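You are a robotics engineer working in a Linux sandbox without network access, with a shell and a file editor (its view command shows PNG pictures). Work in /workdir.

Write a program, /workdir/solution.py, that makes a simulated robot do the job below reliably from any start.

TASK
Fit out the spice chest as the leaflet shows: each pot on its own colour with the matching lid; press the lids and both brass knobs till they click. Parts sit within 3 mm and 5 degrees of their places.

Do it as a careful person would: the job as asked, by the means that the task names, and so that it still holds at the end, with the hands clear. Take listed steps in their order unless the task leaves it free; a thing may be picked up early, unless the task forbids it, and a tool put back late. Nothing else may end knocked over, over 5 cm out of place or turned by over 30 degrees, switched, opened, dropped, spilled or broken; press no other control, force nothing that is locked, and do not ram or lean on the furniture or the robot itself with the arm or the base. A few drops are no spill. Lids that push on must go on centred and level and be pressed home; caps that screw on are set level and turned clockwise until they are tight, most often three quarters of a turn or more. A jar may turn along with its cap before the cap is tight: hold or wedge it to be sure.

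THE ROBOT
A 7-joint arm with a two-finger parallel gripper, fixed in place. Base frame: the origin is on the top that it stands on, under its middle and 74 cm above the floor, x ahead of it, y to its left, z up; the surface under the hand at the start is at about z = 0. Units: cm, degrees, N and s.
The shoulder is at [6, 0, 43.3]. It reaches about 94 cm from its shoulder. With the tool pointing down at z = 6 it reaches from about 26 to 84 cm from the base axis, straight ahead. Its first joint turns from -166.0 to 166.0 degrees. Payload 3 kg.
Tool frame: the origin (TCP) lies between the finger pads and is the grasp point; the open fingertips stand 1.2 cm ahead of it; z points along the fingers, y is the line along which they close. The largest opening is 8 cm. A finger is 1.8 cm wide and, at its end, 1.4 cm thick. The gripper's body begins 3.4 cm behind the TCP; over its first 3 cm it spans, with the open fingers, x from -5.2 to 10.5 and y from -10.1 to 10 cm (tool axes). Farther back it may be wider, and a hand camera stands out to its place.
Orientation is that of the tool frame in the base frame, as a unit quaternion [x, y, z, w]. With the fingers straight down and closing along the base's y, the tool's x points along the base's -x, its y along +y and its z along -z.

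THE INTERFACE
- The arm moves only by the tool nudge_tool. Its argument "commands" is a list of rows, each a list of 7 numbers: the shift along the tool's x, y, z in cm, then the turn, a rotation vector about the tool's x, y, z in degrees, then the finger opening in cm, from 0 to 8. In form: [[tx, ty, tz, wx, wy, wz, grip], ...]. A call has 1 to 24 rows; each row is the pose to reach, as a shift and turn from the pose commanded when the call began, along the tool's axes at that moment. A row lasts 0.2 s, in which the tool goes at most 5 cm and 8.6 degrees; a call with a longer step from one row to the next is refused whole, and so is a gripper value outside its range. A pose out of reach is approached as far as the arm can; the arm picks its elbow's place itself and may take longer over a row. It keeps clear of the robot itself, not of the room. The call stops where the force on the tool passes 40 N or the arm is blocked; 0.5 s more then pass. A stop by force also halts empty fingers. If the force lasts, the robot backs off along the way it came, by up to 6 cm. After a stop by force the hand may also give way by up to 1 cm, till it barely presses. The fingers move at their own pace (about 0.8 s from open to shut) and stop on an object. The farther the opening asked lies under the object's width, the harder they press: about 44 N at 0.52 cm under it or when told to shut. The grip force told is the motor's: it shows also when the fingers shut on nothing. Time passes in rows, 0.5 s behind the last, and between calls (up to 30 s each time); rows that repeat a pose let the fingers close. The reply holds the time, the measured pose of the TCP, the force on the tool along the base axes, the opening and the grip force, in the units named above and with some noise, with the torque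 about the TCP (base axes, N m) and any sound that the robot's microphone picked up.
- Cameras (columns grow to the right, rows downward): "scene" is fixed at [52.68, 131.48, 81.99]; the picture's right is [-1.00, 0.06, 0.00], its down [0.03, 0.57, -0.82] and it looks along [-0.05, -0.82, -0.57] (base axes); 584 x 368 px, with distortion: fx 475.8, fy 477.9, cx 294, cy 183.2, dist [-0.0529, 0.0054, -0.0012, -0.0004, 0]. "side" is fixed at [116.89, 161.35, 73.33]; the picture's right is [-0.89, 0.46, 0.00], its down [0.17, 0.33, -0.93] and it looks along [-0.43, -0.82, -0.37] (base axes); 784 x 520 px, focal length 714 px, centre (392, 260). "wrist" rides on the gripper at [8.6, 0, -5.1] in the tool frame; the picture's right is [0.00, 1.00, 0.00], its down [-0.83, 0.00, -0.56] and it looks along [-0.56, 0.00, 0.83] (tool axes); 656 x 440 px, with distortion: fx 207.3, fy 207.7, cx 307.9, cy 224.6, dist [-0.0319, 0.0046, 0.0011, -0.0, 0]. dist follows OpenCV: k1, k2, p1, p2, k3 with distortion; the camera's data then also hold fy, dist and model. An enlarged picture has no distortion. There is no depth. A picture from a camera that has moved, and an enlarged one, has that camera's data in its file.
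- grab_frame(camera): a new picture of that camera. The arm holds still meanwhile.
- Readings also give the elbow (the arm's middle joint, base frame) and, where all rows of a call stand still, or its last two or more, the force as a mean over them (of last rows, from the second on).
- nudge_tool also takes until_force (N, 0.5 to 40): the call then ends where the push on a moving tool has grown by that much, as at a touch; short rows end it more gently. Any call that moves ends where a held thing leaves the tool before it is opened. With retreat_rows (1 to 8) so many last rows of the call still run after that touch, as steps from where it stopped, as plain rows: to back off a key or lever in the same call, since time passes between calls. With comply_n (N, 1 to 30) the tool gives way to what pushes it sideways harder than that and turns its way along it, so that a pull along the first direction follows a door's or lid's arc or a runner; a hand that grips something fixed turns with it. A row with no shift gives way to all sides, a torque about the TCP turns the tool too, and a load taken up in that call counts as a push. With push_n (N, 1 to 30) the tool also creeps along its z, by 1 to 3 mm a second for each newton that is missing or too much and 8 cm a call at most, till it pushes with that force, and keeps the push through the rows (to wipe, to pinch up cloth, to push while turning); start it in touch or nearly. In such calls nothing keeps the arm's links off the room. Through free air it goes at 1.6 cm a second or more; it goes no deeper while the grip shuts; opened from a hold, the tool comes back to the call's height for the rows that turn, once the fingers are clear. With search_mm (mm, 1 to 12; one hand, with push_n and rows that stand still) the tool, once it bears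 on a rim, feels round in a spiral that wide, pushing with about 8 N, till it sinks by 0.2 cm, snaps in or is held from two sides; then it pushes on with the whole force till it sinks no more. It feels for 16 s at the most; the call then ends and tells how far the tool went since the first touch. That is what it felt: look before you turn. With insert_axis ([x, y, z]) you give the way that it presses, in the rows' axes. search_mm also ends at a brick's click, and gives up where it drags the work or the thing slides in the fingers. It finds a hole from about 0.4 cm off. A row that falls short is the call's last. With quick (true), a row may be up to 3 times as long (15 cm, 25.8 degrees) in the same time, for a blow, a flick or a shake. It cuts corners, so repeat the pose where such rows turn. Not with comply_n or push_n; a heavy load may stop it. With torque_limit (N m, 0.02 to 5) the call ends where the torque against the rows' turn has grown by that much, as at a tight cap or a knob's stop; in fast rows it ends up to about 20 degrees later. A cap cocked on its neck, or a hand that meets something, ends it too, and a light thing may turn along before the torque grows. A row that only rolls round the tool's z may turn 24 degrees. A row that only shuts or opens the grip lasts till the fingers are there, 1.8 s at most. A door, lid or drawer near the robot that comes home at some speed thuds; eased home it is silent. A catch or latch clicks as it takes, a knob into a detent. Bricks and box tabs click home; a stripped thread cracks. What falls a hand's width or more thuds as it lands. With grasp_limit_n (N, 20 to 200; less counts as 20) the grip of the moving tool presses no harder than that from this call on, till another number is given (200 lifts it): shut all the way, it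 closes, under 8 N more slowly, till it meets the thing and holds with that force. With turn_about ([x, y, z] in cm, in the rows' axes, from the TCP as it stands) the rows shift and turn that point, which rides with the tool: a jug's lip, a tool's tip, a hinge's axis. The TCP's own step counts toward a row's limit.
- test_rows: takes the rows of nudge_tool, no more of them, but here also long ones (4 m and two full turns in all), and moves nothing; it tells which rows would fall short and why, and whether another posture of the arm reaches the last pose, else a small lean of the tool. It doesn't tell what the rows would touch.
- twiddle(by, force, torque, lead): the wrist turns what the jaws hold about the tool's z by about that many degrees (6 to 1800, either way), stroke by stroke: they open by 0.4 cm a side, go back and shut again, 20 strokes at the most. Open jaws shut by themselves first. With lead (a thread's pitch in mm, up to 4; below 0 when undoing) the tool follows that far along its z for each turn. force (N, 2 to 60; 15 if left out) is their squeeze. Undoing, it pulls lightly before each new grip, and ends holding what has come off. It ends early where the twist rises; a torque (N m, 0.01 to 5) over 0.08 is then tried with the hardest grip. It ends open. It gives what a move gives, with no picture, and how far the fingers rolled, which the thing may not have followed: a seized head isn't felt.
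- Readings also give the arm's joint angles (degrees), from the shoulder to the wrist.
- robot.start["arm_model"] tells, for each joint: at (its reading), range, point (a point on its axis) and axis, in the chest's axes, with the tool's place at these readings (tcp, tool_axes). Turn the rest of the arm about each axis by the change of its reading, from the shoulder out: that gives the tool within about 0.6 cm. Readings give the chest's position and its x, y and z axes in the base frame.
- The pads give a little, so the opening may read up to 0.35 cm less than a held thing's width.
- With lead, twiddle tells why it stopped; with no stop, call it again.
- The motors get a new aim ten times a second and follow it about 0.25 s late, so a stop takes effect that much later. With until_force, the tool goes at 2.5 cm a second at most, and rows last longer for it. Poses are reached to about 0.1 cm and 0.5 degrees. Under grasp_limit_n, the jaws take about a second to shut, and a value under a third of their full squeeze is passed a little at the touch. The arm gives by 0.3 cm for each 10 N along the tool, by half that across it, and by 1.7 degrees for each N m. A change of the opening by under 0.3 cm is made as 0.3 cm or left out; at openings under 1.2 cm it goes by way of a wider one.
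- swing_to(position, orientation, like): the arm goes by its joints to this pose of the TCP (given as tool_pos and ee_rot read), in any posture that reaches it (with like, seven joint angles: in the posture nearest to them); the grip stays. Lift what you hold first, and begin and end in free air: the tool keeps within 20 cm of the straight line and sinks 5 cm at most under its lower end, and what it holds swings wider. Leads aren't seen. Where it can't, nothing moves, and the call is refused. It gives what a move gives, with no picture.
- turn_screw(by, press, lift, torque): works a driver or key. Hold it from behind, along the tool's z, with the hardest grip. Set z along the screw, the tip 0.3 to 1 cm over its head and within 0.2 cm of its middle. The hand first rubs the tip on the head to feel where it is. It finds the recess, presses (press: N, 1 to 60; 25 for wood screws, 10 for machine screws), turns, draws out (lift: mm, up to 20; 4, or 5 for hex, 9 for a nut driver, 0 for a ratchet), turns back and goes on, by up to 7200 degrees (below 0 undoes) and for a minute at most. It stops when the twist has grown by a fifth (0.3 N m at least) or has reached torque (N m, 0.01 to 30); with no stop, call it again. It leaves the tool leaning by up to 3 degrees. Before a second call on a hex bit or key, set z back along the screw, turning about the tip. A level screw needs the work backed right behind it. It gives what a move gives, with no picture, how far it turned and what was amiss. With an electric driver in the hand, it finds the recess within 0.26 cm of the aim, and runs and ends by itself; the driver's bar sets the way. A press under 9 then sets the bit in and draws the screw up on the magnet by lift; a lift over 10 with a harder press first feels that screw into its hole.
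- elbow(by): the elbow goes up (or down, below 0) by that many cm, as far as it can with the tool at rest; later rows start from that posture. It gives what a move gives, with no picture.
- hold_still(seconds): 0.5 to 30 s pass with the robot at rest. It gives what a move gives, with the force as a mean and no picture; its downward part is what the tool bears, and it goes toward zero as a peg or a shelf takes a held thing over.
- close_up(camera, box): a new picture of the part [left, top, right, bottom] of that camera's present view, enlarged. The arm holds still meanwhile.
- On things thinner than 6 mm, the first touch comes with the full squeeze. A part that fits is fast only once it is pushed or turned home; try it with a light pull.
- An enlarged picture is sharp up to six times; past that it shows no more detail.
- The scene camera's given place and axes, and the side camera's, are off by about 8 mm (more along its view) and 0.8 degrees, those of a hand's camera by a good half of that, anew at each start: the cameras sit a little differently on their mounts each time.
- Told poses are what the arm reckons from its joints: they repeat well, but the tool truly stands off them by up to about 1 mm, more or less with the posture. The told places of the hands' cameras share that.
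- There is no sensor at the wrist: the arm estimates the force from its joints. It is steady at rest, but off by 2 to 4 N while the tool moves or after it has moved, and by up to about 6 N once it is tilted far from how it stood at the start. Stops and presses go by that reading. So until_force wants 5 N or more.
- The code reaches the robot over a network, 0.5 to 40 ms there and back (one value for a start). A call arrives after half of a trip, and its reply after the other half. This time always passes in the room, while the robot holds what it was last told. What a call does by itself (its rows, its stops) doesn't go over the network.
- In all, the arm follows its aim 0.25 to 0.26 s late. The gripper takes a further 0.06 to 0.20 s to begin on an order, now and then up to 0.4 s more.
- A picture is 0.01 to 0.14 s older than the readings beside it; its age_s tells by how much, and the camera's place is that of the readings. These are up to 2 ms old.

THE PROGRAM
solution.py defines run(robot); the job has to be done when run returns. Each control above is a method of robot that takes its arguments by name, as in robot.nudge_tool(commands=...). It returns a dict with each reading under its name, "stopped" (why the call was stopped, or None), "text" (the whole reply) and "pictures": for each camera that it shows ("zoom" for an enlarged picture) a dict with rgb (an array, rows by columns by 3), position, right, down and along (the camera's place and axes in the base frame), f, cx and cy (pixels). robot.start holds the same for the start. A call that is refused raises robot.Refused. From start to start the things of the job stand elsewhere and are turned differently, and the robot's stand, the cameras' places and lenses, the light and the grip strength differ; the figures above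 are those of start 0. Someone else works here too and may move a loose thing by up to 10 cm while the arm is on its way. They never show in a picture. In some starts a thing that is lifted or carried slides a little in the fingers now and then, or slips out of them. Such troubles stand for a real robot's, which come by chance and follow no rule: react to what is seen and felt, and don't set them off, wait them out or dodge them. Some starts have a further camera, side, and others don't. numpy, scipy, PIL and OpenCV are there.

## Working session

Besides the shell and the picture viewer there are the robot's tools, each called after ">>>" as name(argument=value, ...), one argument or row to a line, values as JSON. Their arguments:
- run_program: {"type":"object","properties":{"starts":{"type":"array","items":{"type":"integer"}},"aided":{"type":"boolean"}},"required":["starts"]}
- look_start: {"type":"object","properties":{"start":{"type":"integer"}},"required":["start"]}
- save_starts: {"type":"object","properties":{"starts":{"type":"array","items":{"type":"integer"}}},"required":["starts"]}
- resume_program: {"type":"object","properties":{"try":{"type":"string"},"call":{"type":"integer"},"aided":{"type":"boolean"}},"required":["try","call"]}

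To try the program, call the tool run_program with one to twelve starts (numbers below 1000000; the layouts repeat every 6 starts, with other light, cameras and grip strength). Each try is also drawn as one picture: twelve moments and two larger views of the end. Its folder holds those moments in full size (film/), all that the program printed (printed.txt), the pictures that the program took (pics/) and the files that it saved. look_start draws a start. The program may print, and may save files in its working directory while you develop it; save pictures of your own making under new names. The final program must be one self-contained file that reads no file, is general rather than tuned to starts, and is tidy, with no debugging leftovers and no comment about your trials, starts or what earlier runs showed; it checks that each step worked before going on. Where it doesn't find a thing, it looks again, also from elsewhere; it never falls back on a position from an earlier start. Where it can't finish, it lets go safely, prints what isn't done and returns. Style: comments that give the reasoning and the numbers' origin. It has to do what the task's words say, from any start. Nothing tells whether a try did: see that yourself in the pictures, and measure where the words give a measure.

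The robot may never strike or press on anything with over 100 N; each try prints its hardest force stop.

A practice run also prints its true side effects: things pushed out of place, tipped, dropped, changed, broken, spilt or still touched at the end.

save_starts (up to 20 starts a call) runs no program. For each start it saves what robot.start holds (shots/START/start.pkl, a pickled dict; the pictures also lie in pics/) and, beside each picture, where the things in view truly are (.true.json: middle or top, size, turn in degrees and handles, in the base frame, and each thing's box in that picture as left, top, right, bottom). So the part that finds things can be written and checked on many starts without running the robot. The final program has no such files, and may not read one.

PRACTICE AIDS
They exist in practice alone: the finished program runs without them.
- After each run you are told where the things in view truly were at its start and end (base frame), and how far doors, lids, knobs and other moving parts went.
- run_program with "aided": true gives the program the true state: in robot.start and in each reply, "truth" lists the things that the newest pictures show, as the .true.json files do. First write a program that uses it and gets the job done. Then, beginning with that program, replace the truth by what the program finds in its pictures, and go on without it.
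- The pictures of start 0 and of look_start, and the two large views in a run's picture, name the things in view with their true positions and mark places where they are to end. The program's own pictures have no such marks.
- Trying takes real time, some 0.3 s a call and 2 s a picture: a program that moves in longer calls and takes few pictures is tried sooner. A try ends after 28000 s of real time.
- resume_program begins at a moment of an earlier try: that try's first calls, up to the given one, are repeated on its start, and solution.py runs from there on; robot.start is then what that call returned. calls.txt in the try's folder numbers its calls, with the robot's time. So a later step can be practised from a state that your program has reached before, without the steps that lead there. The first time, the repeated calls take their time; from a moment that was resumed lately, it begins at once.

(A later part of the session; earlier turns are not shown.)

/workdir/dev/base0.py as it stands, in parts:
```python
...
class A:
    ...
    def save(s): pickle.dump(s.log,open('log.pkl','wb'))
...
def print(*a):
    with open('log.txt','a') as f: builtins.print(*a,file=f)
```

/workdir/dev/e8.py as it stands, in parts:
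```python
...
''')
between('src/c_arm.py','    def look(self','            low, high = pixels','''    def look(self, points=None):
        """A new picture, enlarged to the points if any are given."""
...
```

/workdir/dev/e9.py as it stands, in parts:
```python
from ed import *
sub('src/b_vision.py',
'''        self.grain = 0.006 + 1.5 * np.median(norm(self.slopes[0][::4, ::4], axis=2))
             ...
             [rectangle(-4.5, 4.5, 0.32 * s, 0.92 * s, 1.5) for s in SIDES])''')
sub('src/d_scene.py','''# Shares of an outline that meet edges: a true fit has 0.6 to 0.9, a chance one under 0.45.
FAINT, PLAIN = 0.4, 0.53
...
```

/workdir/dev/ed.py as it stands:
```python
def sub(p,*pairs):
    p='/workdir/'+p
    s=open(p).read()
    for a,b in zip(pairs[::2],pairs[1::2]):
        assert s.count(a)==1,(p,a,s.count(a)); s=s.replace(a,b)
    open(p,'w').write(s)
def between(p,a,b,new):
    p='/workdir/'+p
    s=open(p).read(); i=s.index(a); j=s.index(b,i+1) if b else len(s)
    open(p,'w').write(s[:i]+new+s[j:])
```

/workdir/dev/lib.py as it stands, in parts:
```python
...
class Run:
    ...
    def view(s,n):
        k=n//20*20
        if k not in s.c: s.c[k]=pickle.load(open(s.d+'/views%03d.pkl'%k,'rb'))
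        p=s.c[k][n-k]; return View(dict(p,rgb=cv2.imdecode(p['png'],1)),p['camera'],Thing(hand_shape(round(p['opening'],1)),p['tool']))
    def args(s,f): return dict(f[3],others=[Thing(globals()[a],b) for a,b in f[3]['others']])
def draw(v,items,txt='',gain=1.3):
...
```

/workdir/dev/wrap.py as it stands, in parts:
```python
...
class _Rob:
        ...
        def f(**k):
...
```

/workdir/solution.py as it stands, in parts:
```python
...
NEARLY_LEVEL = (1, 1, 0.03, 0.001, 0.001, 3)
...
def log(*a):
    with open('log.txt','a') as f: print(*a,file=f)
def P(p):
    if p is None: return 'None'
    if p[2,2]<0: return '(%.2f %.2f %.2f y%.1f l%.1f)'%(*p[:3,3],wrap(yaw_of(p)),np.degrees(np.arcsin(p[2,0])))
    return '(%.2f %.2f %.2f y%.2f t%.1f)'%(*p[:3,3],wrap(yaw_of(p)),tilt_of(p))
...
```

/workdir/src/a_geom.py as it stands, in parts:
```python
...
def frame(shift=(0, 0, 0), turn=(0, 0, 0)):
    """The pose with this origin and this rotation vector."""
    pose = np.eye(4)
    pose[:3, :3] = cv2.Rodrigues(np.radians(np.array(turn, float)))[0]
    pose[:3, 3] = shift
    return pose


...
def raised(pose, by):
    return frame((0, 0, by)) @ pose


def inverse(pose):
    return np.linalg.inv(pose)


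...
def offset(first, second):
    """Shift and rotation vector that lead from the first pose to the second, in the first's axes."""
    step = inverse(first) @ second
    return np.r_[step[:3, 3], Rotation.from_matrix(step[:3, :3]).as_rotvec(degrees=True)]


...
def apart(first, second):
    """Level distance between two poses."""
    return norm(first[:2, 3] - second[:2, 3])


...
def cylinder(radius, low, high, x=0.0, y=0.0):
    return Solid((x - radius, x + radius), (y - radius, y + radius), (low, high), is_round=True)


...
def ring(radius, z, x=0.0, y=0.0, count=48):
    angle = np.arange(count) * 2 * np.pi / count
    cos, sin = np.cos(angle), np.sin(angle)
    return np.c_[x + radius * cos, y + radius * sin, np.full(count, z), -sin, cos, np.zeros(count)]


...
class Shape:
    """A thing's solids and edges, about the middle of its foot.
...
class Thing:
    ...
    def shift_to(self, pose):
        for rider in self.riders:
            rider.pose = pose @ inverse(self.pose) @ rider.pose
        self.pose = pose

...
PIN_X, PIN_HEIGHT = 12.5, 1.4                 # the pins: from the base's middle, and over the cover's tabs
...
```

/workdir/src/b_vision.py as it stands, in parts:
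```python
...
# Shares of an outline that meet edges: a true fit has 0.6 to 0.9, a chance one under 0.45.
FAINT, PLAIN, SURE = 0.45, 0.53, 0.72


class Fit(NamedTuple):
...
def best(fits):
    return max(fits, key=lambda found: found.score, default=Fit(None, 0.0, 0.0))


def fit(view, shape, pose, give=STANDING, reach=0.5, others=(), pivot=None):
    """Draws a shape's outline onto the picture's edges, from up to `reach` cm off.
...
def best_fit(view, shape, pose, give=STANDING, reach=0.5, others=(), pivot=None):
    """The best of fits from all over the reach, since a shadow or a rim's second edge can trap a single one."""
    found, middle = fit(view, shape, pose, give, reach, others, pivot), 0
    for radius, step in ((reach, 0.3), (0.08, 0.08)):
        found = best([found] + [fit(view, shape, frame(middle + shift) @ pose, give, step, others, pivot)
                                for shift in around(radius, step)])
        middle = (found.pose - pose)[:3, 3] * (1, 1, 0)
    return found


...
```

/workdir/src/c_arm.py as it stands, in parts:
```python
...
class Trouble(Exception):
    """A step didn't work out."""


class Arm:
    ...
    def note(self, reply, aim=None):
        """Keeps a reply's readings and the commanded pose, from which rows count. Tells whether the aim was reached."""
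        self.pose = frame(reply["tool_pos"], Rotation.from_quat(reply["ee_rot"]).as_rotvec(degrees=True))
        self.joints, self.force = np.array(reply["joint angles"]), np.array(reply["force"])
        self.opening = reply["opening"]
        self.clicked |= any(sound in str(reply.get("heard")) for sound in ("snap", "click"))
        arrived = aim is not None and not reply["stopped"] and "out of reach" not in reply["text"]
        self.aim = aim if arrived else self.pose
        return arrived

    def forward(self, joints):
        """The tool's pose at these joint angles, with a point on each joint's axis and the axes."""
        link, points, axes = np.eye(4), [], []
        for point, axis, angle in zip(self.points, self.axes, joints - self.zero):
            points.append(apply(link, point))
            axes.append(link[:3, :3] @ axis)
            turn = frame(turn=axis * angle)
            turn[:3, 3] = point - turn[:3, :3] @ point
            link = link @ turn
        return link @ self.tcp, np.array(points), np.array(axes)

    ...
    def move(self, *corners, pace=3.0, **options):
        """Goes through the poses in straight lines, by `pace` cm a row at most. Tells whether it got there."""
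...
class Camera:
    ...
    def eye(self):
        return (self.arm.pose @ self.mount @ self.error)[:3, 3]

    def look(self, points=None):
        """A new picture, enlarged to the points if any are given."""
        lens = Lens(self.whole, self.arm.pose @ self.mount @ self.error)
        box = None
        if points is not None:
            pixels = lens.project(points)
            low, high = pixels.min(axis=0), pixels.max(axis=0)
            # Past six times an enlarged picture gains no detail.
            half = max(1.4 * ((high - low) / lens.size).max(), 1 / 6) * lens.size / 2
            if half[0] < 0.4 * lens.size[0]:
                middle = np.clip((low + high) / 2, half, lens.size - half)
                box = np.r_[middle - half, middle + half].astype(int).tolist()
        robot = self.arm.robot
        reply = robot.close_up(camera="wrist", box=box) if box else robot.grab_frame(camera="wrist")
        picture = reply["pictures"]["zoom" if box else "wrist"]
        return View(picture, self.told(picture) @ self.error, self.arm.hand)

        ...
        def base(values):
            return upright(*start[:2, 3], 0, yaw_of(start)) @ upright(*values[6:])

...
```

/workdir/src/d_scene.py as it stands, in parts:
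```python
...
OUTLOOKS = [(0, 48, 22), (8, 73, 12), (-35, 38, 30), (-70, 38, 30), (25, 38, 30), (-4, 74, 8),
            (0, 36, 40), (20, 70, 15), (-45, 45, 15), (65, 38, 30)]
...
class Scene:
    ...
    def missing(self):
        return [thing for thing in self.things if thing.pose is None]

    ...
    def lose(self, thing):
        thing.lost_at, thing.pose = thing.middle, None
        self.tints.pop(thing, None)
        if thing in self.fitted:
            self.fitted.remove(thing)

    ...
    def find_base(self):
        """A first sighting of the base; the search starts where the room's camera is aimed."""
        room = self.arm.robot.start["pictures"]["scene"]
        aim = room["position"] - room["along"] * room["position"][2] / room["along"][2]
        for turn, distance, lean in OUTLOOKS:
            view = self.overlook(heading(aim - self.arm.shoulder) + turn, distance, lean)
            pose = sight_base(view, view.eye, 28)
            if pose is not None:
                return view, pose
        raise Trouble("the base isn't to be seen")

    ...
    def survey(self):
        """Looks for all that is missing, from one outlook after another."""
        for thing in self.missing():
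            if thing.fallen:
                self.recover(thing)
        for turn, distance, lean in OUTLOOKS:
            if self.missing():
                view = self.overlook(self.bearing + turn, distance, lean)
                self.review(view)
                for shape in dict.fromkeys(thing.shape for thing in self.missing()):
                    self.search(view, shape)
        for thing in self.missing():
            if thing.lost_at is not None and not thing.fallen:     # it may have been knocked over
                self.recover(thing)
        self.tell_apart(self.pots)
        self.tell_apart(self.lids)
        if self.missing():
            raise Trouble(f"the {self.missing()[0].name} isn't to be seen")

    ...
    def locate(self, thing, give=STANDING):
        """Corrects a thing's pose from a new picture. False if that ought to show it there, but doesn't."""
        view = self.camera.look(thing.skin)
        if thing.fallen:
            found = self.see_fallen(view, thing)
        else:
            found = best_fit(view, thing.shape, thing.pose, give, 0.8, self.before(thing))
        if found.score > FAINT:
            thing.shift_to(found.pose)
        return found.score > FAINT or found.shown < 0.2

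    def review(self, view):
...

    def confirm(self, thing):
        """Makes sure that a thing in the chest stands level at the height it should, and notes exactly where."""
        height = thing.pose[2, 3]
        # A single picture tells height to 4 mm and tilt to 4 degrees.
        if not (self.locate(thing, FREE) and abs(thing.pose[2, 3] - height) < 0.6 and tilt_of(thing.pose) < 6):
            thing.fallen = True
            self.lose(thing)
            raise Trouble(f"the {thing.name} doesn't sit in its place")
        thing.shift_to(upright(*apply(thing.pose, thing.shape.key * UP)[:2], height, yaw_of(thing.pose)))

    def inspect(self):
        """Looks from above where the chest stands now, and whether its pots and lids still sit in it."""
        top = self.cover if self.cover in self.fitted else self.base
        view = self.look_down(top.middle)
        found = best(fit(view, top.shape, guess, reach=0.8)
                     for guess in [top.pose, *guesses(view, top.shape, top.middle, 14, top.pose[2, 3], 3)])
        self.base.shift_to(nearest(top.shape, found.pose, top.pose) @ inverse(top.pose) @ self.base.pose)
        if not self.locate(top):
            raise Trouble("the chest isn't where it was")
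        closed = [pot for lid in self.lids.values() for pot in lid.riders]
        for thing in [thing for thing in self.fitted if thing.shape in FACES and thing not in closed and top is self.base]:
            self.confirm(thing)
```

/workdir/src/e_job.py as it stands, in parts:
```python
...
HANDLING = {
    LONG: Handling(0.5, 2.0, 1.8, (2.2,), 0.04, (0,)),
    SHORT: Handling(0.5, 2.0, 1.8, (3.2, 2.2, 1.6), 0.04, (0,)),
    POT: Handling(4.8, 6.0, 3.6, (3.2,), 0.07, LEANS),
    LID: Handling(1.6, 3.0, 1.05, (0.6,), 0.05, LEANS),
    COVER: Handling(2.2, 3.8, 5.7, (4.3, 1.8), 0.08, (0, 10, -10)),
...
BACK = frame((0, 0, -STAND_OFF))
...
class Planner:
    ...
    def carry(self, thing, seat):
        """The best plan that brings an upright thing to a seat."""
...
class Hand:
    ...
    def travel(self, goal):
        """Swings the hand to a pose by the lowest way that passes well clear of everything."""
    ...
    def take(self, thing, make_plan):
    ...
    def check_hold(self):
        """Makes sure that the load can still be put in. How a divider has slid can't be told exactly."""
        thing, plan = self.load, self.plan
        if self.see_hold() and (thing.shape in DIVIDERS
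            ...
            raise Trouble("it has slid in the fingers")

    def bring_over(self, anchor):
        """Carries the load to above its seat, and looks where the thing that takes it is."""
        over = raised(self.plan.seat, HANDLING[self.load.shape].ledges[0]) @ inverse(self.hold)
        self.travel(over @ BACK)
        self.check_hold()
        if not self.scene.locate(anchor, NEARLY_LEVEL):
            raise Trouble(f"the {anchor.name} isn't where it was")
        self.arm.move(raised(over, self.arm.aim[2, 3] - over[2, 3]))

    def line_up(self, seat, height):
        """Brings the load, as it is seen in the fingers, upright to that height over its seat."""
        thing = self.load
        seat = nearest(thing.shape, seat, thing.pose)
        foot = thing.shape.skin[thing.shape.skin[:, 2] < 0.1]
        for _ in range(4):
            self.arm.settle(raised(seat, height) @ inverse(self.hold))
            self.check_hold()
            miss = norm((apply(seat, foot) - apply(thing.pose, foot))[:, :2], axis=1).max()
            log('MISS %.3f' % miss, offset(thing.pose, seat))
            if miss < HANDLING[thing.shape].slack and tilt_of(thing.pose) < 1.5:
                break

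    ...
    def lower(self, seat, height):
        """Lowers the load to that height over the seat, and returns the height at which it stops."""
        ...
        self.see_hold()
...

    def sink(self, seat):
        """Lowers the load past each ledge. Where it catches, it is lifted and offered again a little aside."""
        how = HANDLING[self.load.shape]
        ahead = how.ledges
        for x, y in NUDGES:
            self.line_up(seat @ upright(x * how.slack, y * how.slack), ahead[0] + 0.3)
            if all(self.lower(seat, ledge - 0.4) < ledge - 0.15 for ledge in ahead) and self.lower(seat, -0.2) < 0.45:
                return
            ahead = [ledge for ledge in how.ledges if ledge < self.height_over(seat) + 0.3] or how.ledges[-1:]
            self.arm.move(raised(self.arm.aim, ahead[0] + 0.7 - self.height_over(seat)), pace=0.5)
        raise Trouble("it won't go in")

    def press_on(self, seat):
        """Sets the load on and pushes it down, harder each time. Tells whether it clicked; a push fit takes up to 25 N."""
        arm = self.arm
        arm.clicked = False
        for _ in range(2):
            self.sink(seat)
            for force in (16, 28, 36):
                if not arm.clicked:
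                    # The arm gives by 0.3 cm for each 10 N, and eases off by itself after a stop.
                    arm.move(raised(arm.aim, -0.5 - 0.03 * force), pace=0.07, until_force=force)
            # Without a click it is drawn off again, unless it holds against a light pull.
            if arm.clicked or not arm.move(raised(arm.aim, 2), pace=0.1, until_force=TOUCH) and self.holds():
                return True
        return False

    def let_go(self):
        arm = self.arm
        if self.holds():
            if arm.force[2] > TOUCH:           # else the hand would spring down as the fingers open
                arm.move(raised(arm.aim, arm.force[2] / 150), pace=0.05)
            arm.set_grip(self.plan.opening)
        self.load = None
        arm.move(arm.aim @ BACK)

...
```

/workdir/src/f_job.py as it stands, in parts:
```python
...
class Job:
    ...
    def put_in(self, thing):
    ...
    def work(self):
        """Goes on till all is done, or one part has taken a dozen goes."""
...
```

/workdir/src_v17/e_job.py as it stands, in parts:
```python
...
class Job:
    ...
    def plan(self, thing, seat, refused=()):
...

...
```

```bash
        """Sets the load on the table at the plan's seat, by touch, so it doesn't matter how it hangs."""
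        thing, plan = self.load, self.plan
        self.travel(raised(off_table(plan.seat @ inverse(plan.hold), plan.opening), STAND_OFF))
        self.feel_down(STAND_OFF + 0.2)
        if not self.holds():
            raise Trouble("it slipped out of the fingers")
        self.let_go()
        thing.shift_to(plan.seat)
        thing.fallen = True
        if not self.scene.locate(thing):
            self.scene.lose(thing)

    def free(self):
        """After a trouble: rises, and sets down what it still holds."""
        arm, thing = self.arm, self.load
        if thing:
            thing.shift_to(arm.pose @ self.hold)
            arm.move(raised(arm.aim, STAND_OFF * (arm.pose[2, 3] < 20)), pace=1.0)
            if self.holds():
                self.plan = self.planner.aimed(thing, self.plan._replace(cost=0), self.planner.parkings(thing, self.plan.seat))
                if np.isinf(self.plan.cost):
                    raise Trouble("there is nowhere to set it down")
                self.set_down()
            else:
                self.load, thing.fallen = None, True
                self.scene.lose(thing)
''')
sub('src/e_job.py','# --------------------------------------------------------------------------------------- job','# ---------------------------------------------------------------------------------- handling')
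open('/workdir/src/f_job.py','w').write('''

# --------------------------------------------------------------------------------------- job

class Job:
    """Works through the leaflet, always at the first step that isn't done."""

    def __init__(self, robot):
        self.troubles = (Trouble, robot.Refused)
        self.scene = Scene(Arm(robot))
        self.planner = Planner(self.scene)
        self.hand = Hand(self.scene, self.planner)
        scene = self.scene
        self.order = [*scene.dividers, *scene.pots.values(), *scene.lids.values(), scene.cover, *scene.knobs]
        self.homes = {}                       # each part's pose on the base
        # What each lid and knob has yet to be pressed onto.
        self.unpressed = dict(zip([*scene.lids.values(), *scene.knobs], [*scene.pots.values(), *scene.pins]))
        self.silent = []                      # those that were pressed, but gave no click
        self.seatings = Counter()
        self.shaken = False                   # whether there was a trouble since the chest was last looked over

    def prepare(self):
        scene = self.scene
        scene.calibrate()
        homes = [upright(0, 0, FLOOR)] + [upright(side * PITCH / 2, 0, FLOOR, 90) for side in SIDES]
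        homes += [upright(*scene.spots[colour], z) for z in (FLOOR, FLOOR + POT_HEIGHT - PLUG) for colour in COLOURS]
        homes += [upright(0, 0, WALL_TOP)] + [upright(side * PIN_X, 0, WALL_TOP + TAB) for side in SIDES]
        self.homes = dict(zip(self.order, homes))

    def seat(self, thing):
        """Where a part goes; a lid or knob follows its pot or pin."""
        seat = self.scene.base.pose @ self.homes[thing]
        if thing in self.unpressed:
            seat[:2, 3] = self.unpressed[thing].pose[:2, 3]
        return seat

    def is_in(self, thing):
        return thing in self.scene.fitted and thing not in self.unpressed

    def is_off(self, thing, allowed):
        """Whether a pot, open or under its lid, stands off its spot. Slots and pins leave the other parts no such play."""
        return thing.shape in (POT, LID) and apart(thing.pose, self.seat(thing)) > allowed

    def next_part(self):
        """Of the 3 mm allowed, 0.8 are kept for the camera's error. A pot is centred anew three times at most."""
        return next((thing for thing in self.order
                     if not self.is_in(thing) or self.is_off(thing, 0.22) and self.seatings[thing] < 4), None)

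    def put_in(self, thing):
        hand, scene = self.hand, self.scene
        hand.take(thing, lambda: self.planner.carry(thing, self.seat(thing)))
        hand.bring_over(self.unpressed.get(thing, scene.base))
        seat, clicked = self.seat(thing), None
        try:
            if thing in self.unpressed:
                clicked = hand.press_on(seat)
            else:
                hand.sink(seat)
        except Trouble:
            if hand.holds():                   # else it may have dropped right in
                raise
        hand.let_go()
        thing.shift_to(seat)
        if clicked is not None:
            log('NOTE click', clicked)
            anchor = self.unpressed.pop(thing)
            self.silent += [] if clicked else [thing]
            if anchor in self.order:           # from now on a pot goes with its lid
                self.order.remove(anchor)
                thing.riders = [anchor]
        scene.confirm(thing)
        log('SEATED', thing.name, offset(self.seat(thing), thing.pose))
        scene.fitted.append(thing)
        self.seatings[thing] += 1

    def advance(self, thing):
        """Brings a part one step nearer to its place."""
        hand, planner = self.hand, self.planner
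        self.scene.survey()
        if tilt_of(thing.pose) > 4:
            hand.take(thing, lambda: planner.turn_up(thing))
            hand.set_down()
        elif thing not in self.scene.fitted and (spot := planner.stop_over(thing, self.seat(thing))) is not None:
            hand.take(thing, lambda: planner.carry(thing, spot))
            hand.set_down()
        else:
            self.put_in(thing)
            if self.next_part() is self.scene.cover:       # a last look at what the cover will shut in
                self.scene.inspect()

    def work(self):
        """Goes on till all is done, or one part has taken a dozen goes."""
        goes = Counter()
        while (thing := self.next_part()) and goes[thing] < 12:
            try:
                if self.shaken and self.homes:
                    self.hand.free()
                    self.scene.inspect()
                    self.shaken = False
                    continue
                if not self.homes:
                    self.prepare()
                self.advance(thing)
            except self.troubles as trouble:
                log('TROUBLE', thing.name, trouble, P(self.hand.arm.pose), self.hand.arm.opening)
                print(f"{thing.name}: {trouble}")
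                self.shaken = True
            goes[thing] += 1

    def leave(self):
        """Lowers whatever is still held onto what is under it, and takes the hand away."""
        hand, arm = self.hand, self.hand.arm
        if hand.holds():
            hand.feel_down(arm.pose[2, 3])
            hand.let_go()
        arm.move(raised(arm.aim, max(0, 22 - arm.pose[2, 3])))

    def report(self):
        undone = [thing.name for thing in self.order if not self.is_in(thing) or self.is_off(thing, 0.3)]
        undone += [f"{thing.name} (no click)" for thing in self.silent]
        print("Not done: " + ", ".join(undone) if undone else "The spice chest is fitted out.")


def run(robot):
    job = Job(robot)
    job.work()
    job.leave()
    job.report()
''')
sub('src/a_geom.py','from functools import','from collections import Counter\nfrom functools import')
sub('dev/wrap.py',"if who=='best_fit' or who=='fit_held' and _fit.__name__=='fit': return r","if who=='best': who=[f.name for f in traceback.extract_stack(limit=6)[:-1] if f.name[0]!='<'][-2]\n    if who=='best_fit' or who=='fit_held' and _fit.__name__=='fit' or who=='fit_fallen' and _fit.__name__!='fit': return r",
"who in('fit_held','fit_held_divider')","who in('fit_held','fit_held_divider','search_fallen')")
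EOF
python3 e9.py; cd ..; ./build.sh; cd dev; cat > l1.py <<'EOF'
from lib import *
import lib,collections
S=collections.defaultdict(list)
for s in sys.argv[1:]:
    R=Run(s); t=time.time(); n=0
    for f in R.F:
        if f[5]=='locate' and f[1]!='?':
            v=R.view(f[0]); a=R.args(f); sh=getattr(lib,f[1]); pts=apply(f[2],sh.skin[::3])
            a['others']=[o for o in a['others'] if o.shape.hides(o.pose,pts,v.eye,1.2).any()]; a['reach']=.8
            r=best_fit(v,sh,f[2],**a); n+=1; d=norm(apply(r[0],sh.key*UP)[:2]-apply(f[4][0],sh.key*UP)[:2])
            S[f[1],a['give'][2]].append(r[1])
            if d>.12 or r[1]<.5: print(s,f[0],f[1],a['give'][2],'d%.2f old %.2f new %.2f v%.2f'%(d,f[4][1],r[1],r[2]),offset(f[2],r[0]))
    print(s,n,'%.0fs'%(time.time()-t))
print({k:'%.2f/%.2f'%(min(v),np.median(v)) for k,v in sorted(S.items())})
EOF
python3 l1.py 2 7 11 > /tmp/a.txt & python3 l1.py 5 13 10; wait; cat /tmp/a.txt
```

```text
1741 solution.py
5 243 BASE 0.03 d0.00 old 0.00 new 0.00 v0.00 [ 0.  0.  0.  0. -0. -0.]
5 277 PIN 0.03 d0.17 old 0.55 new 0.48 v1.00 [-0.08 -0.11 -0.   -0.   -0.   -0.  ]
5 74 30s
13 268 BASE 0.03 d0.00 old 0.00 new 0.00 v0.00 [ 0.  0.  0.  0. -0.  0.]
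13 282 PIN 0.03 d0.10 old 0.46 new 0.48 v1.00 [0.1  0.07 0.   0.   0.   0.  ]
13 293 KNOB 0.001 d0.20 old 0.79 new 0.41 v1.00 [ 0.32 -0.   -0.   -0.    0.    0.  ]
13 298 PIN 0.03 d0.15 old 0.61 new 0.60 v1.00 [-0.01  0.01 -0.   -0.    0.   -0.  ]
13 72 30s
10 251 BASE 0.03 d0.00 old 0.00 new 0.00 v0.00 [ 0.  0.  0. -0. -0.  0.]
10 259 KNOB 0.1 d0.00 old 0.00 new 0.00 v0.00 [ 0.  0.  0.  0. -0. -0.]
10 68 28s
{('BASE', 0.03): '0.00/0.84', ('COVER', 0.001): '0.71/0.84', ('COVER', 0.1): '0.75/0.77', ('COVER', 0.5): '0.79/0.85', ('KNOB', 0.001): '0.41/0.89', ('KNOB', 0.1): '0.00/0.89', ('KNOB', 0.5): '0.71/0.85', ('LID', 0.001): '0.83/0.89', ('LID', 0.1): '0.70/0.87', ('LID', 0.5): '0.84/0.94', ('LONG', 0.001): '0.73/0.87', ('LONG', 0.1): '0.70/0.77', ('LONG', 0.5): '0.85/0.91', ('PIN', 0.03): '0.48/0.54', ('POT', 0.001): '0.68/0.84', ('POT', 0.03): '0.74/0.82', ('POT', 0.1): '0.79/0.89', ('POT', 0.5): '0.89/0.92', ('SHORT', 0.001): '0.81/0.88', ('SHORT', 0.1): '0.82/0.87', ('SHORT', 0.5): '0.88/0.94'}
2 52 LONG 0.5 d0.16 old 0.93 new 0.89 v0.95 [-0.2  -0.09  0.22 -1.36  0.94 -0.07]
2 73 SHORT 0.5 d0.60 old 0.93 new 0.89 v0.89 [-0.56 -0.1   0.35 -1.52 -0.96  0.13]
2 240 BASE 0.03 d0.00 old 0.00 new 0.00 v0.00 [ 0.  0. -0. -0.  0.  0.]
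2 260 PIN 0.03 d0.79 old 0.00 new 0.14 v0.35 [-0.79 -0.04 -0.   -0.   -0.   -0.  ]
2 265 KNOB 0.5 d0.05 old 0.92 new 0.44 v0.14 [-0.21  0.12 -0.04 -0.08 -2.31 -0.04]
2 74 31s
7 99 SHORT 0.5 d0.16 old 0.91 new 0.91 v0.73 [-0.21 -0.08  0.3  -1.21  1.24  0.21]
7 259 BASE 0.03 d0.00 old 0.00 new 0.00 v0.00 [ 0. -0.  0. -0. -0.  0.]
7 294 PIN 0.03 d0.18 old 0.50 new 0.48 v1.00 [ 0.07  0.05 -0.   -0.    0.    0.  ]
7 298 KNOB 0.5 d0.15 old 0.41 new 0.72 v1.00 [ 0.13 -0.04  0.3   0.11 -0.36  0.  ]
7 80 30s
11 131 POT 0.001 d0.71 old 0.16 new 0.17 v1.00 [-0.77 -0.39  0.    0.    0.   -0.  ]
11 145 POT 0.5 d0.30 old 0.30 new 0.90 v0.91 [-0.04 -0.62  0.12 -0.02  0.03  0.  ]
11 209 POT 0.03 d0.47 old 0.42 new 0.84 v1.00 [-0.1  -0.68  0.05  0.    0.    0.  ]
11 45 19s
{('BASE', 0.03): '0.00/0.83', ('COVER', 0.001): '0.66/0.72', ('COVER', 0.1): '0.71/0.75', ('COVER', 0.5): '0.80/0.83', ('KNOB', 0.001): '0.72/0.85', ('KNOB', 0.1): '0.81/0.88', ('KNOB', 0.5): '0.44/0.79', ('LID', 0.001): '0.83/0.89', ('LID', 0.1): '0.75/0.84', ('LID', 0.5): '0.82/0.90', ('LONG', 0.001): '0.76/0.79', ('LONG', 0.1): '0.63/0.81', ('LONG', 0.5): '0.83/0.89', ('PIN', 0.03): '0.14/0.58', ('POT', 0.001): '0.17/0.83', ('POT', 0.03): '0.76/0.82', ('POT', 0.1): '0.81/0.89', ('POT', 0.5): '0.89/0.92', ('SHORT', 0.001): '0.73/0.88', ('SHORT', 0.1): '0.78/0.88', ('SHORT', 0.5): '0.82/0.90'}
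```

```bash
cd /workdir/dev; grep -A2 '^PIN =\|^KNOB =' ../src_v17/a_geom.py; cat > l2.py <<'EOF'
from lib import *
import lib
ims=[]
for a in sys.argv[1:]:
    s,n=a.split(':'); R=Run(s); f=[f for f in R.F if f[0]==int(n) and f[5]=='locate'][0]
    v=R.view(f[0]); a=R.args(f); sh=getattr(lib,f[1]); a['reach']=.8; r=best_fit(v,sh,f[2],**a)
    ims.append(draw(v,[(sh,r[0],'%.2f'%r[1],a['others'])],'')[40:400,148:508])
save('a',ims,4)
EOF
python3 l2.py 5:277 13:282 13:298 7:294 2:260 13:293 2:265 7:298
```

```text
PIN = Shape([cylinder(0.35, 0, PIN_HEIGHT)], [ring(0.35, PIN_HEIGHT, count=32)], PIN_HEIGHT)
KNOB = Shape([cylinder(0.9, 0, 1.55), cylinder(0.7, 1.55, 1.75)],
             [ring(0.9, 0, count=32), ring(0.9, 1.55, count=32), ring(0.7, 1.75, count=32)], 1.55,
             patch=((0.5, 0.5, -1), ring(0.45, 1, count=6)[:, :3], ring(2.2, 1, count=16)[:, :3]))
```

View /workdir/pics/a.png

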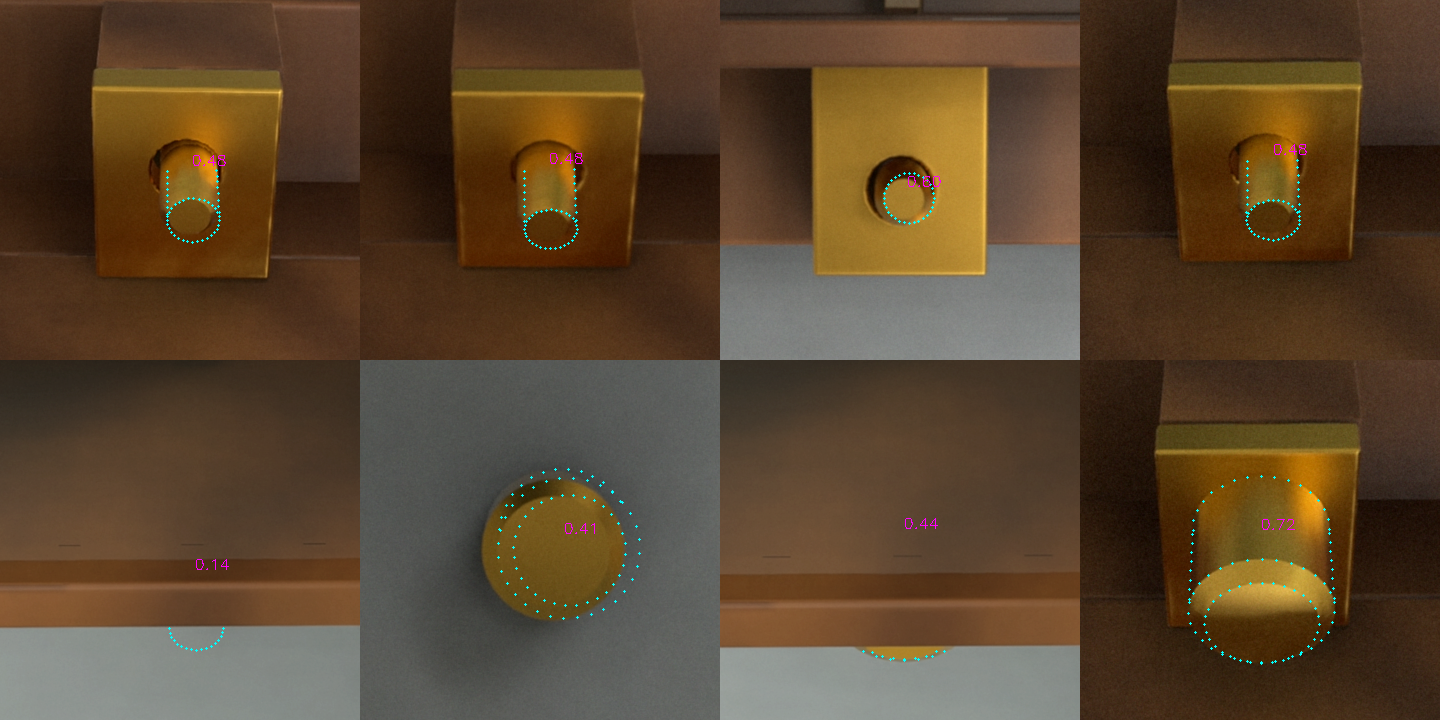

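```bash
cd /workdir/dev; cat > e10.py <<'EOF'
from ed import *
sub('src/b_vision.py','''    for radius, step in ((reach, 0.3), (0.08, 0.08)):
        found = best([found] + [fit(view, shape, frame(middle + shift) @ pose, give, step, others, pivot)''',
'''    for radius, step in ((reach, 0.3), (reach / 4, reach / 8)) if found.shown > HIDDEN else ():
        found = best([found] + [fit(view, shape, frame(middle + shift) @ pose, give, 0.7 * step, others, pivot)''',
'''FAINT, PLAIN, SURE = 0.45, 0.53, 0.72
''','''FAINT, PLAIN, SURE = 0.45, 0.53, 0.72
HIDDEN = 0.25           # with less of its outline in view, a picture tells nothing of a thing
''')
sub('src/d_scene.py','found.shown < 0.2\n','found.shown <= HIDDEN\n')
EOF
python3 e10.py; cat > l3.py <<'EOF'
from lib import *
import lib
D=[]
for s in '2 5 7 13 016_start1 016_start4 016_start14'.split():
    R=Run(s); D+=[(R.view(f[0]),f,R.args(f)) for f in R.F if f[5]=='locate' and f[1]=='PIN' and f[4][1]>0]
for r0,r,h in ((.35,.28,.07),(.35,.28,.15),(.35,.25,.1),(.35,.3,.1),(.37,.29,.08),(.37,.29,.15),(.38,.3,.12),(.36,.27,.2)):
    sh=Shape([cylinder(r0,0,1.4-h),cylinder(r,1.4-h,1.4)],[ring(r,1.4,count=24),ring(r0,1.4-h,count=12)],1.4)
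    rs=[best_fit(v,sh,f[2],**dict(a,reach=.8)) for v,f,a in D]
    print(r0,r,h,np.array([x[1] for x in rs]),np.array([apart(x[0],f[2]) for x,(v,f,a) in zip(rs,D)]))
EOF
python3 l3.py;  python3 l1.py 13 | cut -c1-150
```

```text
0.35 0.28 0.07 [0.8  0.76 0.59 0.51 0.76 0.48 0.74] [0.04 0.17 0.05 0.02 0.05 0.03 0.07]
0.35 0.28 0.15 [0.79 0.75 0.59 0.53 0.74 0.48 0.72] [0.04 0.16 0.05 0.03 0.05 0.05 0.07]
0.35 0.25 0.1 [0.58 0.57 0.55 0.52 0.56 0.5  0.51] [0.09 0.2  0.02 0.04 0.09 0.04 0.02]
0.35 0.3 0.1 [0.66 0.6  0.57 0.5  0.66 0.46 0.6 ] [0.05 0.18 0.03 0.04 0.03 0.06 0.07]
0.37 0.29 0.08 [0.83 0.75 0.59 0.52 0.71 0.46 0.72] [0.04 0.16 0.05 0.01 0.04 0.05 0.07]
0.37 0.29 0.15 [0.83 0.72 0.64 0.54 0.72 0.48 0.71] [0.04 0.17 0.06 0.02 0.05 0.06 0.07]
0.38 0.3 0.12 [0.75 0.66 0.59 0.53 0.69 0.49 0.66] [0.04 0.16 0.06 0.02 0.03 0.07 0.07]
0.36 0.27 0.2 [0.71 0.7  0.6  0.55 0.67 0.51 0.65] [0.04 0.16 0.04 0.02 0.06 0.04 0.07]
13 268 BASE 0.03 d0.00 old 0.00 new 0.00 v0.00 [ 0.  0.  0.  0. -0.  0.]
13 282 PIN 0.03 d0.03 old 0.46 new 0.48 v1.00 [ 0.09 -0.05 -0.    0.    0.   -0.  ]
13 72 33s
{('BASE', 0.03): '0.00/0.80', ('COVER', 0.001): '0.71/0.71', ('COVER', 0.1): '0.75/0.75', ('COVER', 0.5): '0.79/0.79', ('KNOB', 0.001): '0.79/0.83', (
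```

```bash
cd /workdir/dev; cat > e11.py <<'EOF'
from ed import *
sub('src/a_geom.py','PIN = Shape([cylinder(0.35, 0, PIN_HEIGHT)], [ring(0.35, PIN_HEIGHT, count=32)], PIN_HEIGHT)',
'''PIN = Shape([cylinder(0.36, 0, 1.28), cylinder(0.28, 1.28, PIN_HEIGHT)],
            [ring(0.36, 1.28, count=12), ring(0.28, PIN_HEIGHT, count=24)], PIN_HEIGHT)''')
sub('src/c_arm.py','''    """A step didn't work out."""
''','''    """A step didn't work out, but may be tried again."""


class Missing(Exception):
    """A part wasn't found from any outlook."""
''',
'''        self.clicked |= any(sound in str(reply.get("heard")) for sound in ("snap", "click"))
''','''        self.listen(reply)
''',
'''    def forward(self''','''    def listen(self, reply):
        self.clicked |= any(sound in str(reply.get("heard")) for sound in ("snap", "click"))

    def forward(self''',
'''        picture = reply["pictures"]["zoom"''','''        self.arm.listen(reply)
        picture = reply["pictures"]["zoom"''')
between('src/d_scene.py','    def confirm','    def inspect','''    def confirm(self, thing):
        """Makes sure that a thing stands level in the chest, and notes exactly where."""
        if not self.locate(thing):
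            thing.fallen = True
            self.lose(thing)
            raise Trouble(f"the {thing.name} doesn't sit in its place")

''')
sub('src/d_scene.py','''        for turn, distance, lean in OUTLOOKS:
            if self.missing():''','''        for turn, distance, lean in 2 * OUTLOOKS:
            if self.missing():''','raise Trouble(f"the {self.missing()[0]','raise Missing(f"the {self.missing()[0]')
between('src/e_job.py','    def bring_over','    def line_up','''    def bring_over(self, anchor):
        """Carries the load to above its seat, and looks where the base is, and the pot or pin if one takes it."""
        scene = self.scene
        over = raised(self.plan.seat, HANDLING[self.load.shape].ledges[0]) @ inverse(self.hold)
        self.travel(over @ BACK)
        self.check_hold()
        if not scene.locate(scene.base, NEARLY_LEVEL):
            raise Trouble("the base isn't where it was")
        if anchor in scene.pins:
            scene.locate(anchor)               # brass on brass may not show; then it goes by the base
        elif anchor:
            scene.confirm(anchor)
        self.arm.move(raised(over, self.arm.aim[2, 3] - over[2, 3]))

''')
between('src/e_job.py','    def press_on','    def let_go','''    def press_on(self, seat):
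        """Sets the load on and pushes it down, harder each time. Tells whether it clicked; a push fit takes up to 25 N."""
        arm = self.arm
        for _ in range(3):
            self.sink(seat)
            for force in (16, 28, 36):
                if not arm.clicked:
                    # The arm gives by 0.3 cm for each 10 N, and eases off by itself after a stop.
                    arm.move(raised(arm.aim, -0.5 - 0.03 * force), pace=0.07, until_force=force)
            if arm.clicked:
                break
        return arm.clicked

''')
sub('src/e_job.py','''        ahead = how.ledges
''','''        ahead, self.arm.clicked = how.ledges, False
''','''            if all(self.lower(seat, ledge - 0.4) < ledge - 0.15 for ledge in ahead) and self.lower(seat, -0.2) < 0.45:
                return''','''            passed = all(self.lower(seat, ledge - 0.4) < ledge - 0.15 for ledge in ahead)
            if self.arm.clicked or passed and self.lower(seat, -0.2) < 0.45:
                return''')
between('src/f_job.py','    def put_in','    def advance','''    def put_in(self, thing):
        hand, scene, anchor = self.hand, self.scene, self.unpressed.get(thing)
        hand.take(thing, lambda: self.planner.carry(thing, self.seat(thing)))
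        hand.bring_over(anchor)
        seat = self.seat(thing)
        if not anchor:
            hand.sink(seat)
        elif not hand.press_on(seat):
            log('NOTE no click')
            self.silent.append(thing)
        hand.let_go()
        thing.shift_to(seat)
        scene.confirm(thing)
        scene.fitted.append(thing)
        self.seatings[thing] += 1
        self.unpressed.pop(thing, None)
        log('SEATED', thing.name, offset(self.seat(thing), thing.pose))
        if anchor in self.order:               # from now on a pot goes with its lid
            self.order.remove(anchor)
            thing.riders = [anchor]

''')
sub('src/f_job.py','''    job.work()
''','''    try:
        job.work()
    except Missing as missing:
        print(missing)
''','''        self.homes = dict(zip(self.order, homes))
''','''        self.homes = dict(zip(self.order, homes))
        log('CAL', offset(np.eye(4), scene.camera.error), P(scene.base.pose))
''')
EOF
python3 e11.py; cd ..; ./build.sh; python3 -m pyflakes solution.py 2>&1 | head
```

```text
1750 solution.py
python3.13: No module named pyflakes
```

>>> run_program(
  starts=[0,16,11,12],
)

```text
start 0: the program crashed; ended at 678 s after 596 calls; force stops 0; side effects: none; picture: runs/019_start0/film.png
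truly, at the start (base frame, cm): teak chest base middle [50.6, 21.3, 3.0], turned -138.0 degrees; long divider middle [49.4, -14.1, 2.1], turned -144.0 degrees; short divider middle [44.7, -7.6, 2.1], turned -144.0 degrees; short divider middle [47.0, -10.8, 2.1], turned -144.0 degrees; brown spice pot middle [83.3, 31.0, 2.5], turned -164.0 degrees; red spice pot middle [76.9, 23.7, 2.5], turned -171.0 degrees; yellow spice pot middle [59.3, 40.9, 2.5], turned -132.0 degrees; green spice pot middle [68.7, 30.7, 2.5], turned -132.0 degrees; black spice pot middle [67.2, 43.1, 2.5], turned -133.0 degrees; chest cover middle [63.6, 7.5, 3.9], turned -134.0 degrees; white spice pot middle [57.6, 54.1, 2.5], turned -165.0 degrees; red pot lid middle [21.1, 0.2, 1.1], turned -111.0 degrees; brown pot lid middle [29.5, 23.9, 1.1], turned -163.0 degrees; white pot lid middle [30.0, -2.4, 1.1], turned -136.0 degrees; green pot lid middle [26.7, 6.8, 1.1], turned -140.0 degrees; black pot lid middle [37.3, 5.7, 1.1], turned -169.0 degrees
truly, at the end (base frame, cm): teak chest base middle [50.6, 21.2, 3.0], turned -138.0 degrees; long divider middle [50.5, 21.2, 3.6], turned -137.0 degrees; short divider middle [52.9, 23.4, 3.6], turned -48.0 degrees; short divider middle [48.2, 19.0, 3.6], turned -48.0 degrees; brown spice pot middle [48.0, 14.5, 4.5], turned 32.0 degrees; red spice pot middle [57.6, 23.3, 4.5], turned 171.0 degrees; yellow spice pot middle [52.8, 18.9, 4.5], turned -167.0 degrees; green spice pot middle [48.3, 23.7, 4.5], turned -104.0 degrees; black spice pot middle [43.4, 19.3, 4.5], turned -90.0 degrees; chest cover middle [63.6, 7.5, 3.9], turned -134.0 degrees; white spice pot middle [55.8, 60.4, 2.4], turned -167.0 degrees; red pot lid middle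 [21.1, 0.2, 1.1], turned -111.0 degrees; brown pot lid middle [29.5, 23.9, 1.1], turned -163.0 degrees; white pot lid middle [30.0, -2.4, 1.1], turned -136.0 degrees; green pot lid middle [26.7, 6.8, 1.1], turned -140.0 degrees; black pot lid middle [37.3, 5.7, 1.1], turned -169.0 degrees
first short divider: it has slid in the fingers
yellow pot: things aren't as they were last seen
white pot: it slipped out of the fingers
white pot: it slipped out of the fingers
white pot: there is no room for the hand
white pot: there is no room for the hand
white pot: there is no room for the hand
white pot: there is no room for the hand
white pot: there is no room for the hand
white pot: there is no room for the hand
white pot: there is no room for the hand
white pot: there is no room for the hand
white pot: there is no room for the hand
white pot: there is no room for the hand
Not done: white pot, brown lid, yellow lid, red lid, black lid, green lid, white lid, cover, first knob, second knob
Traceback (most recent call last):
  File "solution.py", line 1750, in run
    pickle.dump(_F,open('fits.pkl','wb'))
    ~~~~~~~~~~~^^^^^^^^^^^^^^^^^^^^^^^^^^
_pickle.PicklingError: Can't pickle <class '<run_path>.Fit'>: import of module '<run_path>' failed

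start 16: the program crashed; ended at 1696 s after 1030 calls; force stops 0; side effects: none; picture: runs/019_start16/film.png
truly, at the start (base frame, cm): teak chest base middle [48.8, 20.3, 3.0], turned -135.0 degrees; long divider middle [42.1, -13.3, 2.1], turned -145.0 degrees; short divider middle [37.5, -6.7, 2.1], turned -145.0 degrees; short divider middle [39.8, -10.0, 2.1], turned -145.0 degrees; brown spice pot middle [77.8, 45.1, 2.5], turned -119.0 degrees; red spice pot middle [73.4, 36.3, 2.5], turned -104.0 degrees; yellow spice pot middle [53.1, 41.7, 2.5], turned -144.0 degrees; green spice pot middle [59.4, 38.0, 2.5], turned -135.0 degrees; black spice pot middle [67.0, 41.4, 2.5], turned -138.0 degrees; chest cover middle [63.3, 10.5, 3.9], turned -139.0 degrees; white spice pot middle [64.1, 50.7, 2.5], turned -133.0 degrees; red pot lid middle [18.6, 14.1, 1.1], turned -167.0 degrees; brown pot lid middle [35.6, 26.8, 1.1], turned -168.0 degrees; white pot lid middle [32.6, 0.2, 1.1], turned -130.0 degrees; green pot lid middle [24.9, 3.2, 1.1], turned -113.0 degrees; black pot lid middle [39.3, 4.2, 1.1], turned -132.0 degrees
truly, at the end (base frame, cm): teak chest base middle [48.8, 20.3, 3.0], turned -135.0 degrees; long divider middle [48.7, 20.3, 3.6], turned -135.0 degrees; short divider middle [51.1, 22.6, 3.6], turned -45.0 degrees; short divider middle [46.5, 18.1, 3.6], turned -45.0 degrees; brown spice pot middle [46.4, 13.4, 4.5], turned 61.0 degrees; red spice pot middle [55.7, 22.6, 4.5], turned -134.0 degrees; yellow spice pot middle [51.2, 18.0, 4.5], turned 157.0 degrees; green spice pot middle [46.5, 22.6, 4.5], turned -119.0 degrees; black spice pot middle [41.9, 18.1, 4.5], turned -79.0 degrees; chest cover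 middle [48.7, 20.3, 8.1], turned -135.0 degrees; white spice pot middle [51.2, 27.3, 4.5], turned 8.0 degrees; red pot lid middle [55.7, 22.6, 7.5], turned -166.0 degrees; brown pot lid middle [46.4, 13.4, 7.5], turned -79.0 degrees; white pot lid middle [51.2, 27.3, 7.5], turned -86.0 degrees; green pot lid middle [46.5, 22.6, 7.5], turned -79.0 degrees; black pot lid middle [41.9, 18.1, 7.5], turned -134.0 degrees
white pot: things aren't as they were last seen
first knob: it won't go in
first knob: it found no way there; nothing moved
first knob: it won't go in
first knob: it found no way there; nothing moved
second knob: there is no room for the hand
second knob: there is no room for the hand
second knob: there is no room for the hand
second knob: there is no room for the hand
second knob: there is no room for the hand
second knob: there is no room for the hand
second knob: there is no room for the hand
second knob: there is no room for the hand
second knob: there is no room for the hand
second knob: there is no room for the hand
second knob: there is no room for the hand
second knob: there is no room for the hand
Not done: second knob
Traceback (most recent call last):
  File "solution.py", line 1750, in run
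    pickle.dump(_F,open('fits.pkl','wb'))
    ~~~~~~~~~~~^^^^^^^^^^^^^^^^^^^^^^^^^^
_pickle.PicklingError: Can't pickle <class '<run_path>.Fit'>: import of module '<run_path>' failed

start 11: the program crashed; ended at 1243 s after 847 calls; force stops 0; side effects: none; picture: runs/019_start11/film.png
truly, at the start (base frame, cm): teak chest base middle [50.2, -18.6, 3.0], turned 172.0 degrees; long divider middle [21.8, -40.3, 2.1], turned -176.0 degrees; short divider middle [21.2, -32.4, 2.1], turned -176.0 degrees; short divider middle [21.5, -36.3, 2.1], turned -176.0 degrees; brown spice pot middle [82.3, -26.1, 2.5], turned 176.0 degrees; red spice pot middle [76.1, -35.4, 2.5], turned -160.0 degrees; yellow spice pot middle [69.5, -8.9, 2.5], turned -171.0 degrees; green spice pot middle [72.5, -24.1, 2.5], turned 179.0 degrees; black spice pot middle [78.5, -11.7, 2.5], turned -160.0 degrees; chest cover middle [54.4, -38.8, 3.9], turned 171.0 degrees; white spice pot middle [86.9, -5.5, 2.5], turned -176.0 degrees; red pot lid middle [23.1, -7.7, 1.1], turned -169.0 degrees; brown pot lid middle [38.4, -3.2, 1.1], turned -143.0 degrees; white pot lid middle [22.6, -25.3, 1.1], turned -164.0 degrees; green pot lid middle [22.9, -15.9, 1.1], turned 164.0 degrees; black pot lid middle [29.8, -22.9, 1.1], turned 180.0 degrees
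truly, at the end (base frame, cm): teak chest base middle [50.2, -18.6, 3.0], turned 172.0 degrees; long divider middle [50.2, -18.6, 3.6], turned 172.0 degrees; short divider middle [47.0, -18.2, 3.6], turned -98.0 degrees; short divider middle [53.4, -19.1, 3.6], turned -98.0 degrees; brown spice pot middle [43.4, -21.0, 4.5], turned 20.0 degrees; red spice pot middle [56.2, -22.7, 4.5], turned 177.0 degrees; yellow spice pot middle [49.8, -21.9, 4.5], turned 153.0 degrees; green spice pot middle [50.7, -15.4, 4.5], turned -159.0 degrees; black spice pot middle [44.3, -14.5, 4.5], turned -108.0 degrees; chest cover middle [50.2, -18.6, 8.1], turned 172.0 degrees; white spice pot middle [57.1, -16.3, 4.5], turned 71.0 degrees; red pot lid middle [56.2, -22.7, 7.5], turned -164.0 degrees; brown pot lid middle [43.4, -21.0, 7.5], turned -150.0 degrees; white pot lid middle [57.1, -16.3, 7.5], turned -112.0 degrees; green pot lid middle [50.7, -15.4, 7.5], turned -158.0 degrees; black pot lid middle [44.3, -14.5, 7.5], turned 172.0 degrees
yellow pot: things aren't as they were last seen
second knob: things aren't as they were last seen
second knob: things aren't as they were last seen
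second knob: things aren't as they were last seen
second knob: things aren't as they were last seen
second knob: things aren't as they were last seen
second knob: things aren't as they were last seen
second knob: things aren't as they were last seen
second knob: things aren't as they were last seen
second knob: things aren't as they were last seen
second knob: things aren't as they were last seen
second knob: things aren't as they were last seen
second knob: things aren't as they were last seen
Not done: second knob
Traceback (most recent call last):
  File "solution.py", line 1750, in run
    pickle.dump(_F,open('fits.pkl','wb'))
    ~~~~~~~~~~~^^^^^^^^^^^^^^^^^^^^^^^^^^
_pickle.PicklingError: Can't pickle <class '<run_path>.Fit'>: import of module '<run_path>' failed

start 12: the program crashed; ended at 1116 s after 834 calls; force stops 0; side effects: none; picture: runs/019_start12/film.png
truly, at the start (base frame, cm): teak chest base middle [50.6, 21.3, 3.0], turned -138.0 degrees; long divider middle [49.3, -14.1, 2.1], turned -144.0 degrees; short divider middle [44.7, -7.6, 2.1], turned -144.0 degrees; short divider middle [47.0, -10.9, 2.1], turned -144.0 degrees; brown spice pot middle [83.3, 31.0, 2.5], turned -164.0 degrees; red spice pot middle [76.9, 23.7, 2.5], turned -171.0 degrees; yellow spice pot middle [59.3, 40.9, 2.5], turned -132.0 degrees; green spice pot middle [68.7, 30.7, 2.5], turned -132.0 degrees; black spice pot middle [67.2, 43.1, 2.5], turned -133.0 degrees; chest cover middle [63.6, 7.5, 3.9], turned -134.0 degrees; white spice pot middle [57.6, 54.1, 2.5], turned -165.0 degrees; red pot lid middle [21.1, 0.1, 1.1], turned -111.0 degrees; brown pot lid middle [29.5, 23.9, 1.1], turned -163.0 degrees; white pot lid middle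 [30.0, -2.5, 1.1], turned -136.0 degrees; green pot lid middle [26.7, 6.8, 1.1], turned -140.0 degrees; black pot lid middle [37.3, 5.7, 1.1], turned -169.0 degrees
truly, at the end (base frame, cm): teak chest base middle [50.6, 21.3, 3.0], turned -138.0 degrees; long divider middle [50.6, 21.3, 3.6], turned -138.0 degrees; short divider middle [53.0, 23.5, 3.6], turned -48.0 degrees; short divider middle [48.2, 19.1, 3.6], turned -48.0 degrees; brown spice pot middle [48.0, 14.5, 4.5], turned 37.0 degrees; red spice pot middle [57.8, 23.3, 4.5], turned 171.0 degrees; yellow spice pot middle [52.9, 18.9, 4.5], turned -165.0 degrees; green spice pot middle [48.6, 23.8, 4.5], turned -104.0 degrees; black spice pot middle [43.6, 19.4, 4.5], turned -90.0 degrees; chest cover middle [50.6, 21.3, 8.1], turned -138.0 degrees; white spice pot middle [53.2, 28.0, 4.5], turned -167.0 degrees; red pot lid middle [57.8, 23.3, 7.5], turned -84.0 degrees; brown pot lid middle [48.0, 14.5, 7.5], turned -166.0 degrees; white pot lid middle [53.2, 28.0, 7.5], turned -93.0 degrees; green pot lid middle [48.6, 23.8, 7.5], turned -109.0 degrees; black pot lid middle [43.6, 19.4, 7.5], turned -157.0 degrees
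second knob: it won't go in
The spice chest is fitted out.
Traceback (most recent call last):
  File "solution.py", line 1750, in run
    pickle.dump(_F,open('fits.pkl','wb'))
    ~~~~~~~~~~~^^^^^^^^^^^^^^^^^^^^^^^^^^
_pickle.PicklingError: Can't pickle <class '<run_path>.Fit'>: import of module '<run_path>' failed
```

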